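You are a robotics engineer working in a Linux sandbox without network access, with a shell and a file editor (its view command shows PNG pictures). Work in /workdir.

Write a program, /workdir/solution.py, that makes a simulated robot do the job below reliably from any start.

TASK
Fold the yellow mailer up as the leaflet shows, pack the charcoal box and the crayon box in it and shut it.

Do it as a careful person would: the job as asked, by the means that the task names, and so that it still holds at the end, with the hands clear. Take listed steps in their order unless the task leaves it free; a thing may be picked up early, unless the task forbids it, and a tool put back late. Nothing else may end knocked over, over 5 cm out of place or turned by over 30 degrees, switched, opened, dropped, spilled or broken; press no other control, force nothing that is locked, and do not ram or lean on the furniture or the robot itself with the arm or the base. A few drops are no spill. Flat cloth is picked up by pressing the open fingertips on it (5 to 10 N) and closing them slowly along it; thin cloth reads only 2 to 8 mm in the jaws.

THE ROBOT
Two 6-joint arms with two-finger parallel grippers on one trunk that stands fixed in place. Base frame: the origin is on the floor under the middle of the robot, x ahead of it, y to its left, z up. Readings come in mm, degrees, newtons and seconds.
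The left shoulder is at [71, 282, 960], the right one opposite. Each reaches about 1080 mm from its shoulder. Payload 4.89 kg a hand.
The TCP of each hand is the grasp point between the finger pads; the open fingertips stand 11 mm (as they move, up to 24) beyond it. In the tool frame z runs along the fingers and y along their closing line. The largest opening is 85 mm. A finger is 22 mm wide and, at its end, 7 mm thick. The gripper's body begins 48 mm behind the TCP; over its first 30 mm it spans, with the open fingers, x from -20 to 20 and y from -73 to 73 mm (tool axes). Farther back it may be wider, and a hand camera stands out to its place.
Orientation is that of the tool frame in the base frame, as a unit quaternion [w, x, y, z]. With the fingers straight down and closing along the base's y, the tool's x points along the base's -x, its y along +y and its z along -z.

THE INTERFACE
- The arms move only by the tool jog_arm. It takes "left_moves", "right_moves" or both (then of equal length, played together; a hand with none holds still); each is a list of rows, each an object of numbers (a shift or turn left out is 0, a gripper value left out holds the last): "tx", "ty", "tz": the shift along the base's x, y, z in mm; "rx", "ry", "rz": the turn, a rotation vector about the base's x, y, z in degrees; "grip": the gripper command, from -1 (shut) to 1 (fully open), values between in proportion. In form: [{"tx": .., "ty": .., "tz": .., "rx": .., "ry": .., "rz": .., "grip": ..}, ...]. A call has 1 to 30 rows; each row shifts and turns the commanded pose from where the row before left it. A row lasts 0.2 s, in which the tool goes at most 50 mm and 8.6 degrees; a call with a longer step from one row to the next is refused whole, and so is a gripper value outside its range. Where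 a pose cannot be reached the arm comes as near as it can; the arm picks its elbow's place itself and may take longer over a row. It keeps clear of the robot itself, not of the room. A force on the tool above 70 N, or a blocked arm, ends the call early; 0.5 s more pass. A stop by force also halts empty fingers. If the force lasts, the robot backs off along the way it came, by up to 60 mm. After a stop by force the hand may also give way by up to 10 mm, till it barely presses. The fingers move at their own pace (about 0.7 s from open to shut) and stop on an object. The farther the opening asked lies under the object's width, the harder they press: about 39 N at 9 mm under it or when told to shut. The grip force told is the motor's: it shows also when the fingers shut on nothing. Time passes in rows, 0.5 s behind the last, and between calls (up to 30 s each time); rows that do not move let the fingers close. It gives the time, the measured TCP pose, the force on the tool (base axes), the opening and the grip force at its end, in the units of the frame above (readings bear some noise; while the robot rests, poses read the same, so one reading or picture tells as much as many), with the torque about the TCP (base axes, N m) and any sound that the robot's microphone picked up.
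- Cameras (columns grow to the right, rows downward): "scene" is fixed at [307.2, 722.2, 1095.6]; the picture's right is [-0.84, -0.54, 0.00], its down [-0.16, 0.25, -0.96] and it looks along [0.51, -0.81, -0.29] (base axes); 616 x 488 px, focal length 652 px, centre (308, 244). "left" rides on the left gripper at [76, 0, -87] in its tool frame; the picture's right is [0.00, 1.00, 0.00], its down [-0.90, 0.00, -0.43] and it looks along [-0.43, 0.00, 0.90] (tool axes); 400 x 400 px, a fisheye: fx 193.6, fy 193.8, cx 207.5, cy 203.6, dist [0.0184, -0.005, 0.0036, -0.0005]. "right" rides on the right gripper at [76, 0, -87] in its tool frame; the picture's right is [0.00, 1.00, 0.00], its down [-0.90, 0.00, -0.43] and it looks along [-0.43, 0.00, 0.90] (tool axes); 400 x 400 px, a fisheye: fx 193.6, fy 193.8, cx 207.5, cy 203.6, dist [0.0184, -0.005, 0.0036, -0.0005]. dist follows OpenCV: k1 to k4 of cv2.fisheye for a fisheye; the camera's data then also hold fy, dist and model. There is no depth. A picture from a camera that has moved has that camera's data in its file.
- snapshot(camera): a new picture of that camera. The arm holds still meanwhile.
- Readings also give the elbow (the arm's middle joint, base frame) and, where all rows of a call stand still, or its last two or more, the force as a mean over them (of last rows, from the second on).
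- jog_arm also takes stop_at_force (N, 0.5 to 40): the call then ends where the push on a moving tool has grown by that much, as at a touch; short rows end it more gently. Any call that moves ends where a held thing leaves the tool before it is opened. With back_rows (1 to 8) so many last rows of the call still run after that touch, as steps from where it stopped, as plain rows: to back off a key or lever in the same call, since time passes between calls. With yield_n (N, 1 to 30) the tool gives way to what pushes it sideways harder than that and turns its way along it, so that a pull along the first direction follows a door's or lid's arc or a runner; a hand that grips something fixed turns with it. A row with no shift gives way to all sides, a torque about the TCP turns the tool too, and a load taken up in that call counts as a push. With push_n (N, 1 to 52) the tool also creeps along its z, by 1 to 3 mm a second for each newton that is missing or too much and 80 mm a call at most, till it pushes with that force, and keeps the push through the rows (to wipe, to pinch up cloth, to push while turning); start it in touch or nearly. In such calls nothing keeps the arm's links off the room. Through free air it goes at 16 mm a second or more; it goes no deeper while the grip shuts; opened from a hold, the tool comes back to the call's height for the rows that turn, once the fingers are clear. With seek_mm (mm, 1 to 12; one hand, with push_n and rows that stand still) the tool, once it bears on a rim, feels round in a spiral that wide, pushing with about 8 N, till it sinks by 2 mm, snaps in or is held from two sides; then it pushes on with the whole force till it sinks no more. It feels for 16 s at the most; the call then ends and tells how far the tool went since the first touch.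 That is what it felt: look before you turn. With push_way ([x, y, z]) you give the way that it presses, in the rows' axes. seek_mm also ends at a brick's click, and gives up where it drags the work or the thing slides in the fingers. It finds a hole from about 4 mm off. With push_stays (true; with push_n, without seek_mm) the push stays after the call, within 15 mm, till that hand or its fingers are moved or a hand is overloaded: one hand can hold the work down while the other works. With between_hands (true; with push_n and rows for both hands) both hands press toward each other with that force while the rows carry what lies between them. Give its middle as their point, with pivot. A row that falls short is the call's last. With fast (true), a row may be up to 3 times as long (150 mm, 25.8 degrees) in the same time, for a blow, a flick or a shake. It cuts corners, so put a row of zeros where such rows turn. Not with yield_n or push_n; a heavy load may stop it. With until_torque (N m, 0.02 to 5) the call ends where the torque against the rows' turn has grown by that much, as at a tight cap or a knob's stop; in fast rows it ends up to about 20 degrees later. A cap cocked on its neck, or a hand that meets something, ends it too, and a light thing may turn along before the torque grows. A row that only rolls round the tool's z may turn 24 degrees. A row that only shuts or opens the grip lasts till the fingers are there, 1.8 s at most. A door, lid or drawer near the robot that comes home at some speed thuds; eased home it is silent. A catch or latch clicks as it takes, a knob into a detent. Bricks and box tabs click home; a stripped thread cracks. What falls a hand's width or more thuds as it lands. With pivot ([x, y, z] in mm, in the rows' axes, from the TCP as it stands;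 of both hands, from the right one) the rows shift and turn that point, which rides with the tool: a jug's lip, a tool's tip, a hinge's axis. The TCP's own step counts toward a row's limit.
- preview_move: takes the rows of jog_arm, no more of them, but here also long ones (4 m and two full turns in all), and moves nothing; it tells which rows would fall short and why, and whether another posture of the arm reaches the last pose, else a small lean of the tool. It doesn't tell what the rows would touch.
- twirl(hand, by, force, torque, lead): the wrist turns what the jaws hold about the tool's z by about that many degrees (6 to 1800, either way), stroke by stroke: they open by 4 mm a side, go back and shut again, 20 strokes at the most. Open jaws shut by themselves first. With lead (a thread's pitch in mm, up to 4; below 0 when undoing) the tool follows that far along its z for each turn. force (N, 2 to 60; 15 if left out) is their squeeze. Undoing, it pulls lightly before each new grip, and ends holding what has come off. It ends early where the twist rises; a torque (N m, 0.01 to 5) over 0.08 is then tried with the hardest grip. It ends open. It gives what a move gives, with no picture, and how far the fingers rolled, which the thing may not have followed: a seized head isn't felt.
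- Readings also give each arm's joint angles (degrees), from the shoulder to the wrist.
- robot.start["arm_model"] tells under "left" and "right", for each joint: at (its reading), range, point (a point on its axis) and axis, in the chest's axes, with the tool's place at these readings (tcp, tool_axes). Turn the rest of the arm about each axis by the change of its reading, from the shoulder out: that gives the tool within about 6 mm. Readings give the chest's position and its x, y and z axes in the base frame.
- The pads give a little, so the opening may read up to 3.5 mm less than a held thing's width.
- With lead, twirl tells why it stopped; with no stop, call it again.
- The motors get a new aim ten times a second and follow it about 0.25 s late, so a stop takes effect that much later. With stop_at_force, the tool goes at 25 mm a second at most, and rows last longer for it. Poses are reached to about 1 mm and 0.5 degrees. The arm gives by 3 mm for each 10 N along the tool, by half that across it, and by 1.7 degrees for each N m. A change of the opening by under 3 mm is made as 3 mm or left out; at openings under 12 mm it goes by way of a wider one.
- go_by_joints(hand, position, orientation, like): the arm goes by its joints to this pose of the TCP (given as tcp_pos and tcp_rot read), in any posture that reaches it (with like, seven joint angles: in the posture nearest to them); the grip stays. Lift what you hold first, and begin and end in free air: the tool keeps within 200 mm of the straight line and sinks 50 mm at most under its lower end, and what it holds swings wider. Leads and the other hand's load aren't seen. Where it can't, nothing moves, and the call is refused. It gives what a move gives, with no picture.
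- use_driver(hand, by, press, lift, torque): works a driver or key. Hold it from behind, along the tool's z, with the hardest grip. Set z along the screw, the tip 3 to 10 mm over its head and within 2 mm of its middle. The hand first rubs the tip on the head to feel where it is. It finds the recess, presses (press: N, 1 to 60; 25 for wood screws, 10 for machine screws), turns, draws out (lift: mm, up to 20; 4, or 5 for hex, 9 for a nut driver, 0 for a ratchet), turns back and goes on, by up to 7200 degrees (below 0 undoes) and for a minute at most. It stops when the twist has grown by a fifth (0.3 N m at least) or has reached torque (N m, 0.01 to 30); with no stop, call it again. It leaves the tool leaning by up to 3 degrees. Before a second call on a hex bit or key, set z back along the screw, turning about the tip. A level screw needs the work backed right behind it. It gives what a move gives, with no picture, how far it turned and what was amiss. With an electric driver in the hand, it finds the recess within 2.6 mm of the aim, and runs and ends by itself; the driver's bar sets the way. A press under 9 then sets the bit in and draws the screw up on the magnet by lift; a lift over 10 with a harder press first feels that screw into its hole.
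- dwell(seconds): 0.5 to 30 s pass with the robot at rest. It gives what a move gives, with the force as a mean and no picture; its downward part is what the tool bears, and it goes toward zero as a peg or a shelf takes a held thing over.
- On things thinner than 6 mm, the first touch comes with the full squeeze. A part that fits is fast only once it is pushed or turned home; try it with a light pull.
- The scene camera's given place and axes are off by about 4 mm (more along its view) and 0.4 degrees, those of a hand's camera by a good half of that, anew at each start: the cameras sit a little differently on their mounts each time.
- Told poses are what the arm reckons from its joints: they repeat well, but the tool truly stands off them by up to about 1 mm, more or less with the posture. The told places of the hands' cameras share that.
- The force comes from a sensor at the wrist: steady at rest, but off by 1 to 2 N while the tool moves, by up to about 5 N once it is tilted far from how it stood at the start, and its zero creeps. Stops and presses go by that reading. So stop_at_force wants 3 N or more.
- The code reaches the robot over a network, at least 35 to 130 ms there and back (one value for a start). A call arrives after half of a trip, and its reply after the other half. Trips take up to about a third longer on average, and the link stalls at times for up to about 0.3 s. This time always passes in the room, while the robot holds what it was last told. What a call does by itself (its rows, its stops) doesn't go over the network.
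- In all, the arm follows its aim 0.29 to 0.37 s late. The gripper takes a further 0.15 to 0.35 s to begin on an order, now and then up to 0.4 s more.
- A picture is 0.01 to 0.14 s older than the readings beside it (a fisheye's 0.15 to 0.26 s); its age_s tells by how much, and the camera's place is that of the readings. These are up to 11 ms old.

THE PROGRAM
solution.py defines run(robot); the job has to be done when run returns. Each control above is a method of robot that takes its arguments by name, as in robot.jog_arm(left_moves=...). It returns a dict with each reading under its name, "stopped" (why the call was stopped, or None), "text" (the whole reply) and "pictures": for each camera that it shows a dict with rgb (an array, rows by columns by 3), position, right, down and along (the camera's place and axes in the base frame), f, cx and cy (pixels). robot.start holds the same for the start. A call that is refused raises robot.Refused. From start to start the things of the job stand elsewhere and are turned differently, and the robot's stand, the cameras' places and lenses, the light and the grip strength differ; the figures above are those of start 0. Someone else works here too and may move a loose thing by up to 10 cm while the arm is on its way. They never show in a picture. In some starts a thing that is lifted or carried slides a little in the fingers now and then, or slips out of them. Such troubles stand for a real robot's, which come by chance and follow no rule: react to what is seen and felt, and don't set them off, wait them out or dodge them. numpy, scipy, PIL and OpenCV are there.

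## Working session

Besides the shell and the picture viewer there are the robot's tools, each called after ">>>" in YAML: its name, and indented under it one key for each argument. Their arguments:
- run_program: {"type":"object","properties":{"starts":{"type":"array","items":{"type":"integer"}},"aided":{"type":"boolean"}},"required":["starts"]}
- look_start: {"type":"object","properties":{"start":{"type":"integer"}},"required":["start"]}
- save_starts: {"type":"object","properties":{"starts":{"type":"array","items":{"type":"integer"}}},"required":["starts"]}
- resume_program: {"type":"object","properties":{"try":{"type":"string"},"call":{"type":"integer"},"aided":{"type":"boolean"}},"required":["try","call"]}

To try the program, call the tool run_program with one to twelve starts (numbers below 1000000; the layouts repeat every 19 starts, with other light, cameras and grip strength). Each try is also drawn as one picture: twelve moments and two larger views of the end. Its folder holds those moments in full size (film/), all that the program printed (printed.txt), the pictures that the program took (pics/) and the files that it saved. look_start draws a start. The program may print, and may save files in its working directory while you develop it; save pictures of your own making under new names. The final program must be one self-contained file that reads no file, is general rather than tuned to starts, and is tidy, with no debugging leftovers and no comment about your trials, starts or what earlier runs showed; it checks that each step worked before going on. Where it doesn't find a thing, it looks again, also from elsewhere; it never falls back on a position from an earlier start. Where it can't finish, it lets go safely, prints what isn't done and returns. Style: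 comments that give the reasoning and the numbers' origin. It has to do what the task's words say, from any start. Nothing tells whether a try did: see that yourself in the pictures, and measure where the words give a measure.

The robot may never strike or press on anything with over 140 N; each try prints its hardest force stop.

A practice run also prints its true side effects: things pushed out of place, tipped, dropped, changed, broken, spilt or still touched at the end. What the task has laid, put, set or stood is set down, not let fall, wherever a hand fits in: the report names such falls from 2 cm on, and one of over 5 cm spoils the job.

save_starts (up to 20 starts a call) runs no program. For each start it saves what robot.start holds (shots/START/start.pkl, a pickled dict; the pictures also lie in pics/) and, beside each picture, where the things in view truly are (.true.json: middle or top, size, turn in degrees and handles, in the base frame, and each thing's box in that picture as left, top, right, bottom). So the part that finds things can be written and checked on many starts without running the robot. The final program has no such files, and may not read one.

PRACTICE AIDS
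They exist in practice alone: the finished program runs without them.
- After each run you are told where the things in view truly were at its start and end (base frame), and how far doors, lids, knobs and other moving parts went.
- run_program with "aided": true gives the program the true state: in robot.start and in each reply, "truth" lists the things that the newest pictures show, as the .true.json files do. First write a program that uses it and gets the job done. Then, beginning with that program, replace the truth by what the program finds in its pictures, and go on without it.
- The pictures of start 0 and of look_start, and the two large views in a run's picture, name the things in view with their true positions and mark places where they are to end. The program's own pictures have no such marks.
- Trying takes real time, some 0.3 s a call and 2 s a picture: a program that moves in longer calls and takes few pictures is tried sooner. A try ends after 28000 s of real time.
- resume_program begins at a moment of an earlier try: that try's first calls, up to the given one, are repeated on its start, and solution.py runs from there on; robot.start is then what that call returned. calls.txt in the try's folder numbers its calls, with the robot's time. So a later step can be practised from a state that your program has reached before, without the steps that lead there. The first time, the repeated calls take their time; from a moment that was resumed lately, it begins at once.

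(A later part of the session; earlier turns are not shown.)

```bash
cd /workdir && cat src/b_see.py; cat dev/hook.py; cat dev/lg.sh dev/sum.sh; cat dev/off.py
```

```text
# ---------------------------------------------------------------- shapes

def ring(corners, step=7):
    """A flat polygon as points about a step apart, counter-clockwise."""
    c = np.array(corners, float)
    if cv2.contourArea(c.astype(np.float32), True) < 0:
        c = c[::-1]
    points = np.concatenate([np.linspace(a, b, int(np.linalg.norm(b - a) / step) + 1, endpoint=False)
                             for a, b in zip(c, np.roll(c, -1, 0))])
    return np.c_[points, np.zeros(len(points))]


def mirrored(half, axis):
    """A whole outline from its half on the positive side of u (axis 0) or v (axis 1)."""
    return half + [(-u, v) if axis == 0 else (u, -v) for u, v in half[::-1]]


def blank():
    """The panels of the flat blank, measured from pictures: name -> (the panel it hangs on,
    a point of the crease, the way from the crease over the panel, outline). Parents come first."""
    panels = {
        'base': (None, (0, 0), (1, 0), mirrored([(90.8, -54), (90.8, 54)], 0)),
        'front wall': ('base', (0, -54), (0, -1),
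                       mirrored([(87.5, -54), (87.5, -114.6), (10, -114.6), (7, -107.5), (1, -104.6)], 0)),
        'back wall': ('base', (0, 54), (0, 1), mirrored([(87.5, 54), (87.5, 114), (79.8, 115)], 0)),
        'lid': ('back wall', (0, 115), (0, 1), mirrored([(79.8, 115), (79.8, 219.7)], 0)),
        'tuck flap': ('lid', (0, 219.7), (0, 1), mirrored([(74.6, 219.7), (74.6, 257), (69.5, 269.7), (57, 275)], 0)),
    }
    for s, side in HAND.items():
        def add(name, parent, crease, outline):
            panels[f'{side} {name}'] = (parent, (s * crease, 0), (s, 0), [(s * u, v) for u, v in outline])
        for e, end in END.items():
            add(f'{end} ear', f'{end} wall', 87.5,
                [(u, e * v) for u, v in ((87.5, 57), (137.7, 57), (137.7, 96.3), (112.5, 111.3), (87.5, 112))])
        add('outer wall', 'base', 90.8, mirrored([(90.8, 55.3), (151.8, 55.3)], 1))
        add('wall top', f'{side} outer wall', 151.8, mirrored([(151.8, 53), (158.5, 51.5)], 1))
        add('inner wall', f'{side} wall top', 158.5,
            mirrored([(158.5, 51.5), (218.5, 48.3), (218.5, 38), (221, 36), (221, 19), (218.5, 17)], 1))
        add('lid wing', 'lid', 79.8,
            [(79.8, 117.5), (101.5, 124.8), (116.8, 141), (131.1, 160.5), (131.1, 195), (79.8, 213.3)])
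    return {name: (parent, np.array([*point, 0.0]), np.cross([*way, 0], Z), ring(outline))
            for name, (parent, point, way, outline) in panels.items()}


PANELS = blank()
CARD = 3.0                         # thickness; the creases lie in its middle


def frame_of(state):
    return Frame(state['x'], state['y'], state['yaw'])


def mailer_faces(state, eye):
    """Of each panel the outline of the face that is turned to the eye.
    state holds x, y, yaw and the angle of each crease."""
    F = frame_of(state)
    placed, faces = {None: (F.R, F.at(0, 0, CARD / 2))}, {}
    for name, (parent, point, axis, outline) in PANELS.items():
        R, p = placed[parent]
        if state.get(name):
            fold = rot(axis, state[name])
            R, p = R @ fold, p + R @ (point - fold @ point)
        placed[name] = R, p
        facing = np.sign((eye - p) @ R[:, 2])
        faces[name] = outline @ R.T + p + facing * CARD / 2 * R[:, 2]
    return faces


BOXES = {'crayon box': (85, 48, 17), 'charcoal box': (125, 40, 17)}


def box_shape(name):
    """A function like mailer_faces for a box: its top and four sides. state holds x, y, yaw and h."""
    a, b, c = np.array(BOXES[name]) / (2, 2, 1)
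    rings = [ring(mirrored([(a, -b), (a, b)], 0)) + [0, 0, c]]
    for s in (-1, 1):
        rings.append(ring(mirrored([(a, 0), (a, c)], 0))[:, [0, 2, 1]] + [0, s * b, 0])
        rings.append(ring(mirrored([(b, 0), (b, c)], 0))[:, [2, 0, 1]] + [s * a, 0, 0])

    def faces(state, eye):
        F = frame_of(state)
        return {i: points @ F.R.T + F.at(0, 0, state['h']) for i, points in enumerate(rings)}
    return faces


SHAPES = {'mailer': mailer_faces, **{name: box_shape(name) for name in BOXES}}


# ---------------------------------------------------------------- seeing

def sample(image, pixels):
    pixels = pixels.astype(np.float32)
    return cv2.remap(image, pixels[..., 0], pixels[..., 1], cv2.INTER_LINEAR)


def hand_parts(width):
    """Blocks (x, y, z ranges in tool axes) that hold what a hand's own camera sees of it, and the rest."""
    w, tip = width / 2, tip_reach(width)
    fingers = [part for s in (-1, 1) for part in (
        ((-13, 13), (s * (w - 2), s * (w + 16)), (tip - 42, tip + 2)),
        ((-21, 21), (s * w / 3, s * (45 + w * .7)), (-70, tip - 36)))]
    return fingers + [((-30, 30), (-40, 40), (-75, -46))], [
        ((-55, 42), (-66, 66), (-125, -45)), ((40, 102), (-25, 25), (-125, -75)), ((-62, 62), (-62, 62), (-260, -125))]


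class View:
    """A picture of a hand's fisheye camera, sorted into what looks like each thing."""

    def __init__(self, shot, hand, poses):
        self.shot, self.hand = shot, hand
        self.eye = np.array(shot['position'], float)
        self.axes = np.array([shot['right'], shot['down'], shot['along']], float)
        self.size = shot['rgb'].shape[:2]
        self.centre = np.array([shot['cx'], shot['cy']]) - .5      # told from the first pixel's corner
        self.free = self.not_hidden(poses)

        # Ratios of the colours don't change with shade. Wood and greys have the same yellowness,
        # the card about 0.7 more and the crayon box's red 0.6 less, under any colour cast.
        r, g, b = np.log(cv2.GaussianBlur(shot['rgb'].astype(np.float32), (0, 0), .6) + 8).transpose(2, 0, 1)
        lit = self.free & (g > np.log(45))
        yellow, warm = 2 * g - r - b, r - b
        plain = np.percentile(yellow[lit], 20)
        yellow -= np.median(yellow[lit & (yellow < plain + .2)])
        # The print of both boxes is black and white, which lacks the wood's warmth. That warmth is
        # taken from round about, since glare pales the wood in places.
        bare = lit & (abs(yellow) < .2)
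        usual = np.percentile(warm[bare], 75)
        bare = (bare & (warm > usual / 2)).astype(np.float32)
        wood = (cv2.blur(warm * bare, (81, 81)) + .02 * usual) / (cv2.blur(bare, (81, 81)) + .02)
        grey = np.clip((1 - warm / np.maximum(wood, .2)) / .8, 0, 1)
        red = np.clip(-yellow / .55, 0, 1)
        self.wood = ((abs(yellow) < .2) & (grey < .5)).astype(np.float32)
        self.red = red
        self.looks = {'mailer': np.clip(yellow / .66, 0, 1), 'charcoal box': grey,
                      'crayon box': np.maximum(grey, red)}

    def not_hidden(self, poses):
        """The pixels inside the lens's circle that no hand covers."""
        free = np.zeros(self.size, np.uint8)
        cv2.circle(free, (round(self.shot['cx']), round(self.shot['cy'])), round(1.08 * self.shot['f']), 1, -1)
        for hand, (p, R, width) in poses.items():
            fingers, body = hand_parts(width)
            for part in fingers + (body if hand != self.hand else []):
                points = np.stack(np.meshgrid(*(np.linspace(*span, 3) for span in part)), -1).reshape(-1, 3) @ R.T + p
                ahead = (points - self.eye) @ self.axes[2] > 0
                if ahead.any():
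                    cv2.fillConvexPoly(free, cv2.convexHull(self.project(points[ahead]).astype(np.int32)), 0)
        return free > 0

    def project(self, points, state={}):
        """Pixels of points. state may hold how far this camera truly sits off its told place."""
        mount = np.array([state.get((self.hand, i), 0.0) for i in range(6)])
        q = ((points - self.eye) @ self.axes.T - mount[:3]) @ turned(mount[3:])
        off = np.hypot(q[..., 0], q[..., 1]) + 1e-9
        t = np.arctan2(off, q[..., 2])
        t = t * (1 + sum(k * t ** (2 * i + 2) for i, k in enumerate(self.shot['dist'])))
        return q[..., :2] * (t / off)[..., None] * (self.shot['f'], self.shot['fy']) + self.centre

    def outlines(self, thing, state):
        faces = SHAPES[thing](state, self.eye)
        pixels = self.project(np.concatenate(list(faces.values())), state)
        return dict(zip(faces, np.split(pixels, np.cumsum([len(f) for f in faces.values()])[:-1])))

    def covered(self, outlines):
        mask = np.zeros(self.size, np.uint8)
        for points in outlines.values():
            cv2.fillPoly(mask, [np.round(points * 16).astype(np.int32)], 1, shift=4)
        return mask

    def overlap(self, thing, state):
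        """Pixels of the shape that look like the thing, less those that don't."""
        return (2 * self.looks[thing][(self.covered(self.outlines(thing, state)) > 0) & self.free] - 1).sum()

    def edges(self, thing, state, reach):
        """Where the shape's silhouette should be seen: the points' numbers, their outward normals, and
        how many pixels farther out the picture's edge lies (NaN where there is none within reach)."""
        outlines = self.outlines(thing, state)
        normals = []
        for points in outlines.values():
            along = (np.roll(points, -1, 0) - np.roll(points, 1, 0))
            side = np.sign(cv2.contourArea(points.astype(np.float32), True))
            normals.append(side * along[:, ::-1] * (1, -1) / (np.linalg.norm(along, axis=1, keepdims=True) + 1e-9))
        points, normals = np.concatenate(list(outlines.values())), np.concatenate(normals)
        mask, steps = self.covered(outlines).astype(np.float32), np.arange(-reach, reach + .1, .5)

        def across(image, offsets):
            return sample(image, points[:, None] + normals[:, None] * np.array(offsets)[:, None])
        seen = np.flatnonzero((across(mask, (2, 3.5)).max(1) < .2) & (across(mask, (-1.5, -3)).min(1) > .8)
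                              & (across(self.free.astype(np.float32), (-3, 0, 3)).min(1) > .99))
        profile = across(self.looks[thing], steps)[seen] - .5
        inner, outer = profile[:, :-1], profile[:, 1:]
        where = np.where((inner > 0) & (outer <= 0), steps[:-1] + .5 * inner / np.maximum(inner - outer, 1e-6), np.inf)
        gap = np.take_along_axis(where, abs(where).argmin(1)[:, None], 1)[:, 0]
        return seen, normals[seen], np.where(np.isfinite(gap), gap, np.nan)


def climb(views, state, keys, steps):
    """Change keys of the mailer's state by ever smaller steps (mm or degrees) while its overlap grows.
    Each mm or degree must win a pixel a picture, or creases that hardly show would wander."""
    first = state

    def score(trial):
        return sum(view.overlap('mailer', trial) - sum(abs(trial[key] - first[key]) for key in keys) for view in views)
    best = score(state)
    for step in steps if keys else ():
        for _ in range(8):
            trials = [{**state, key: state[key] + change} for key in keys for change in (-step, step)]
            scores = [score(trial) for trial in trials]
            if max(scores) <= best:
                break
            best, state = max(scores), trials[int(np.argmax(scores))]
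    return best, state


def fit(views, thing, state, spread):
    """Lay the shape's silhouette on the pictures' edges. spread tells for each free key how far it may
    be off. Gives the new state and the share of the silhouette that fits."""
    keys, state = list(spread), dict(state)
    first = np.array([state.get(key, 0.0) for key in keys], float)
    values, prior = first.copy(), np.diag([spread[key] ** -2.0 for key in keys])
    for reach in (9, 7, 5, 4, 3, 3):
        state.update(zip(keys, values))
        normal, pull, gaps = prior.copy(), prior @ (first - values), []
        for view in views:
            seen, normals, gap = view.edges(thing, state, reach)

            def pixels(trial):
                return np.concatenate(list(view.outlines(thing, trial).values()))[seen]
            here = pixels(state)
            slope = np.stack([((pixels({**state, key: state[key] + .1}) - here) * normals).sum(1) / .1 for key in keys], 1)
            # Far edges are likelier something else's. Neighbouring points err alike, so each counts half.
            weight = np.nan_to_num(.5 / (1 + (gap / (reach / 3)) ** 2))
            normal += slope.T @ (slope * weight[:, None])
            pull += slope.T @ (weight * np.nan_to_num(gap))
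            gaps.append(gap)
        values += np.linalg.solve(normal, pull)
    state.update(zip(keys, values))
    gaps = np.concatenate(gaps)
    return state, np.mean(abs(gaps) < 1.5) if len(gaps) >= 20 else 0.0


def measure(views, state, guesses):
    """The half-folded mailer's state, from the guess at its creases that looks most like the pictures.
    The first guess is the likely one, so another must be better by 60 pixels a picture."""
    tried = [climb(views, {**state, **guess}, list(guess), (12, 4)) for guess in guesses]
    state = tried[np.argmax([score - 60 * len(views) * (i > 0) for i, (score, _) in enumerate(tried)])][1]
    creases = {name: 8 if name in guesses[0] else 4 for name in PANELS if name in state}
    return fit(views, 'mailer', state, {'x': 4, 'y': 4, 'yaw': 2, **creases})


def relocate(views, state, guesses):
    """Where the half-folded mailer has got to, from pictures of the whole table."""
    tried = [climb(views, {**state, **guess}, ('x', 'y', 'yaw'), (32, 12, 4, 2)) for guess in guesses]
    return max(tried, key=lambda result: result[0])[1]


def search(views, thing, state):
    """Slide a flat thing's outline, turned every way, over a plan of the table. The best place is
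    filled with its looks and has wood all round. Gives state at that place."""
    cell, half = 4, 72
    xs, ys = np.arange(400, 1100, cell), np.arange(-700, 700, cell)
    top = CARD if thing == 'mailer' else state['h'] + BOXES[thing][2]
    plan = np.stack([*np.meshgrid(xs, ys), np.full((len(ys), len(xs)), TABLE + top)], -1)
    inside, around, count = np.zeros((3, len(ys), len(xs)), np.float32)
    for view in views:
        pixels = view.project(plan, state)
        free = sample(view.free.astype(np.float32), pixels) * (700 / np.linalg.norm(plan - view.eye, axis=2)) ** 4
        looks, ground = view.looks[thing], view.wood
        if thing in BOXES:         # both have grey print, so the red tells them apart; they may lie on card
            looks = looks + view.red * (1 if thing == 'crayon box' else -1)
            ground = np.maximum(ground, view.looks['mailer'])
        inside += free * sample(2 * looks - 1, pixels)
        around += free * sample(2 * ground - 1, pixels)
        count += free
    inside, around = inside / (count + .1), around / (count + .1)
    best = -np.inf
    for yaw in range(0, 360 if thing == 'mailer' else 180, 6):
        shape = np.zeros((2 * half + 1,) * 2, np.uint8)
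        for points in SHAPES[thing]({'x': 0, 'y': 0, 'h': 0, 'yaw': yaw}, Z * 9999).values():
            cv2.fillPoly(shape, [np.round(points[:, :2] / cell + half).astype(np.int32)], 1)
        rim = cv2.dilate(shape, np.ones((13, 13), np.uint8)) - cv2.dilate(shape, np.ones((5, 5), np.uint8))
        score = sum(cv2.filter2D(image, -1, part / np.float32(part.sum()), borderType=cv2.BORDER_CONSTANT)
                    for image, part in ((inside, shape), (around, rim)))
        row, column = np.unravel_index(score.argmax(), score.shape)
        if score.max() > best:
            best, state = score.max(), {**state, 'x': xs[column], 'y': ys[row], 'yaw': yaw}
    return state


def locate(views, thing, state):
    """A flat thing's place on the table, and the share of its silhouette that fits there."""
    return fit(views, thing, search(views, thing, state), {'x': 10, 'y': 10, 'yaw': 6})


# ======== development hook (not part of the final program) ========
import pickle, sys, time, traceback
np.set_printoptions(precision=1, suppress=True, linewidth=200)
SHORT={'front wall':'F','back wall':'B','lid':'lid','tuck flap':'tuck'}
for sd,k in(('left','L'),('right','R')):
    for n,a in(('front ear','fe'),('back ear','be'),('outer wall','o'),('wall top','t'),('inner wall','i'),('lid wing','w')): SHORT[sd+' '+n]=k+a
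class Spy:
    def __init__(s,robot,n):
        s.r=robot; s.start=robot.start; s.Refused=robot.Refused; s.n=n; s.T={}; s.said={}; s.out=open('log.txt','w'); s.job=None; s.views=[]; s.see(robot.start)
    def see(s,rep):
        for t in rep.get('truth') or []: s.T[t['name'].replace('yellow mailer ','')]=dict(t,n=s.n)
    def where(s):
        f=sys._getframe(3); o=[]
        while f:
            if isinstance(f.f_locals.get('self'),Job) and f.f_code.co_name[0] not in'<_': o.append(f.f_code.co_name)
            f=f.f_back
        return o[0] if o else ''
    def call(s,name,kw):
        rep=getattr(s.r,name)(**kw); s.n+=1; s.see(rep)
        now={SHORT[k]:str(round(t['now'])) for k,t in s.T.items() if k in SHORT}
        m=s.T.get('yellow mailer')
        if m: now['@']="%d,%d,%d"%(*m['centre'][:2],m['yaw'])+(f",t{m['tilt']}" if m['tilt'] else '')
        for b in BOXES:
            if b in s.T: now[b[:2]]="%d,%d,%d,%d"%(*s.T[b]['centre'],s.T[b]['yaw'])+(f",t{s.T[b]['tilt']}" if s.T[b]['tilt'] else '')
        for sd,k in(('left','L'),('right','R')):
            a=[s.T.get(sd+' '+n,{}).get('now') for n in('outer wall','wall top','inner wall')]
            if None not in a and sum(a)>235:
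                q=(90.8,1.5)+61*ray(a[0])+6.7*ray(a[0]+a[1])+62.5*ray(sum(a)); now[k+'tab']='%.0f,%.1f'%tuple(q)
        new=' '.join(f'{k}={v}' for k,v in sorted(now.items()) if s.said.get(k)!=v); s.said=now
        o=[str(s.n),s.where()]
        if name=='jog_arm':
            hs=[h for h in('left','right') if h+'_moves' in kw]; o.append(''.join(h[0].upper() for h in hs))
            for h in hs:
                if rep[h+'_finger_force']>1.5: o.append('w%.1f/%.0fN'%(rep[h+'_width'],rep[h+'_finger_force']))
        else: o.append(name[:4])
        if name!='snapshot':
            R=rot(Z,-90)
            for h in('left','right'):
                f=R.T@np.array(rep[h+'_ft_force'])
                if abs(f).max()>2.5: o.append(h[0]+','.join(str(int(round(x))) for x in f))
        o.append(new)
        if rep.get('heard'): o.append('HEARD '+str(rep['heard']))
        if rep.get('stopped'): o.append('STOP '+rep['stopped'][:90])
        if name=='jog_arm':
            o+=['TEXT '+l[:110] for l in rep['text'].split('\n')[1:] if any(k in l for k in('short','reach','limit'))]
        s.say(*o); return rep
    def say(s,*o): s.out.write(' '.join(map(str,o))+'\n'); s.out.flush()
    def jog_arm(s,**kw): return s.call('jog_arm',kw)
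    def snapshot(s,**kw): return s.call('snapshot',kw)
    def dwell(s,**kw): return s.call('dwell',kw)
SPY=None
_fit=fit
def fit(views,thing,state,spread):
    out=_fit(views,thing,state,spread); x,share=out; T=SPY.T; t=T.get('yellow mailer' if thing=='mailer' else thing)
    o=['   FIT',thing[:6],'%.2f'%share,'%.1f,%.1f,%.1f'%(x['x'],x['y'],x['yaw'])]
    if t: o.append('err %.1f,%.1f,%.1f'%(x['x']-t['centre'][0],x['y']-t['centre'][1],wrap(x['yaw']-t['yaw'],360 if thing=='mailer' else 180)))
    for k in spread:
        if k in SHORT and (spread[k]>5 or (k in T and abs(x[k]-T[k]['now'])>5)): o.append('%s=%.0f'%(SHORT[k],x[k])+('(%+.0f)'%(x[k]-T[k]['now']) if k in T else ''))
    if (LEFT,0) in spread: o.append(np.array([x[s,i] for s in HAND for i in range(6)]).round(2).tolist())
    SPY.say(*o)
    for v in views:
        if not hasattr(v,'png'): v.png=cv2.imencode('.png',v.shot['rgb'])[1]
    SPY.views.append(dict(n=SPY.n,thing=thing,before=dict(state),after=dict(x),spread=spread,share=share,truth=dict(T),step=SPY.step,
        views=[dict(shot={**v.shot,'rgb':v.png},hand=v.hand,poses=v.poses) for v in views]))
    return out
_init=View.__init__
def _keep(self,shot,hand,poses): _init(self,shot,hand,poses); self.poses=poses
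View.__init__=_keep
_go=Arms.go
def _split(self,paths,speed=40,turn=8,rest=0,**how):
    how.update(speed=speed,turn=turn)
    f=sys._getframe(1); names=[]
    while f: names.append(f.f_code.co_name); f=f.f_back
    n=len(next(iter(paths.values())))
    if not(set(SPLIT)&set(names[:3])) or n>9 or 'travel' in names[:3] or names[0]=='go': return _go(self,paths,rest=rest,**how)
    for i in range(n): r=_go(self,{s:p[i:i+1] for s,p in paths.items()},rest=rest if i==n-1 else 0,**how)
    return r
Arms.go=_split
class Halt(BaseException): pass
_run=run
def run(robot):
    global SPY
    saved=pickle.loads(bytes.fromhex(RESUME)) if RESUME else None
    SPY=Spy(robot,saved['n'] if saved else 0); SPY.step=-1; marks={}; t0=time.time(); tries={}
    insist,find_all=Job.insist,Job.find_all
    def _find_all(job):
        if saved: job.__dict__.update(saved['job']); job.arms.__dict__.update(saved['arms'])
        else: find_all(job)
    def _insist(job,words,act,check):
        SPY.step+=1; k=SPY.step
        if saved and k<saved['step']: return
        marks[k]=pickle.dumps(dict(n=SPY.n,step=k,job={k:v for k,v in job.__dict__.items() if k!='arms'},arms={k:v for k,v in job.arms.__dict__.items() if k not in('robot','reading')}))
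        SPY.say('=====',k,words,SPY.n)
        if k==STOP_AT: raise Halt
        def _act():
            tries[k]=tries.get(k,0)+1
            if tries[k]>1: SPY.say('--- AGAIN',words)
            try: act()
            except Setback as e: SPY.say('--- SETBACK',e); raise
        insist(job,words,_act,check)
    Job.insist,Job.find_all=_insist,_find_all
    try: _run(SPY)
    except Halt: pass
    except Exception: SPY.say(traceback.format_exc()); print(traceback.format_exc()[-600:])
    finally:
        Job.insist,Job.find_all=insist,find_all; pickle.dump(marks,open('marks.pkl','wb')); pickle.dump(SPY.views,open('fits.pkl','wb'))
        print('calls',SPY.n,'real %.0fs'%(time.time()-t0),'step',SPY.step,'again',{k:n for k,n in tries.items() if n>1})
#!/bin/sh
# lg.sh RUN FROM TO : the log between two steps (numbers), without the lines that tell nothing new
case $1 in *.*) st=${1#*.};; *) st='*';; esac
d=$(ls -d /workdir/runs/$(printf %03d ${1%.*})_start$st)
sed -n "/===== $2 /,/===== ${3:-zzz} /p" $d/log.txt | sed -E 's/ w0.0\/[0-9]+N//g' | cut -c1-190 | grep -v 'snap $' | grep -vE '^[0-9]+ [a-z_]+ ([LR]+|dwel) ([lr][-0-9,]* )?$'
#!/bin/sh
# sum.sh RUN : per start, the retries, setbacks and clicks
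for d in /workdir/runs/$(printf %03d $1)_start*; do
  echo "${d##*start}: $(grep -E '^--- |HEARD|Traceback' $d/log.txt | sed -E 's/^([0-9]+) [a-z_]+ ([LR]+) .*HEARD (.*)/\1\2:\3/; s/click, click/cc/; s/; the commanded.*//' | cut -c1-90 | tr '\n' '|') $(grep -v '^While' $d/printed.txt | head -1 | cut -c1-60)"
done
"""offline helpers: exec the source parts, load saved views"""
import sys,json,glob,pickle,time
from PIL import Image
for f in ('a_base','b_see'): exec(open(f'/workdir/src/{f}.py').read())
np.set_printoptions(precision=1,suppress=True,linewidth=200)
def poses_of(rep):
    return {h:(np.array(rep[h+'_tcp_pos'],float),Rotation.from_quat(np.roll(rep[h+'_tcp_rot'],-1)).as_matrix(),rep[h+'_width']) for h in('left','right')}
def draw(view,thing,state,scale=2,reach=3):
    im=view.shot['rgb'].copy(); im[~view.free]//=2
    im=cv2.resize(im,None,fx=scale,fy=scale,interpolation=cv2.INTER_CUBIC)
    o=view.outlines(thing,state); pts=np.concatenate(list(o.values())); seen,n,gap=view.edges(thing,state,reach)
    for i,g in zip(seen,gap):
        cv2.circle(im,tuple(np.round((pts[i]+.5)*scale-.5).astype(int).tolist()),1,(0,255,0) if abs(g)<.7 else (0,120,255) if abs(g)<1.5 else (255,0,0),-1)
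    return im
def sheet(ims,cols,out='/workdir/v/m.png'):
    h=max(i.shape[0] for i in ims); w=max(i.shape[1] for i in ims); W=np.zeros((h*-(-len(ims)//cols),w*cols,3),np.uint8)
    for k,i in enumerate(ims): W[k//cols*h:k//cols*h+i.shape[0],k%cols*w:k%cols*w+i.shape[1]]=i
    Image.fromarray(W).save(out)
def fits(run):
    t,_,st=str(run).partition('.'); d=glob.glob(f'/workdir/runs/{int(t):03d}_start{st or "*"}')[0]; return pickle.load(open(d+'/fits.pkl','rb'))
def views_of(f): return [View({**v['shot'],'rgb':cv2.imdecode(v['shot']['rgb'],1)},v['hand'],v['poses']) for v in f['views']]
def evidence(v): return (np.stack([v.looks['crayon box'],v.wood,v.looks['mailer']],-1)*255).astype(np.uint8)
```

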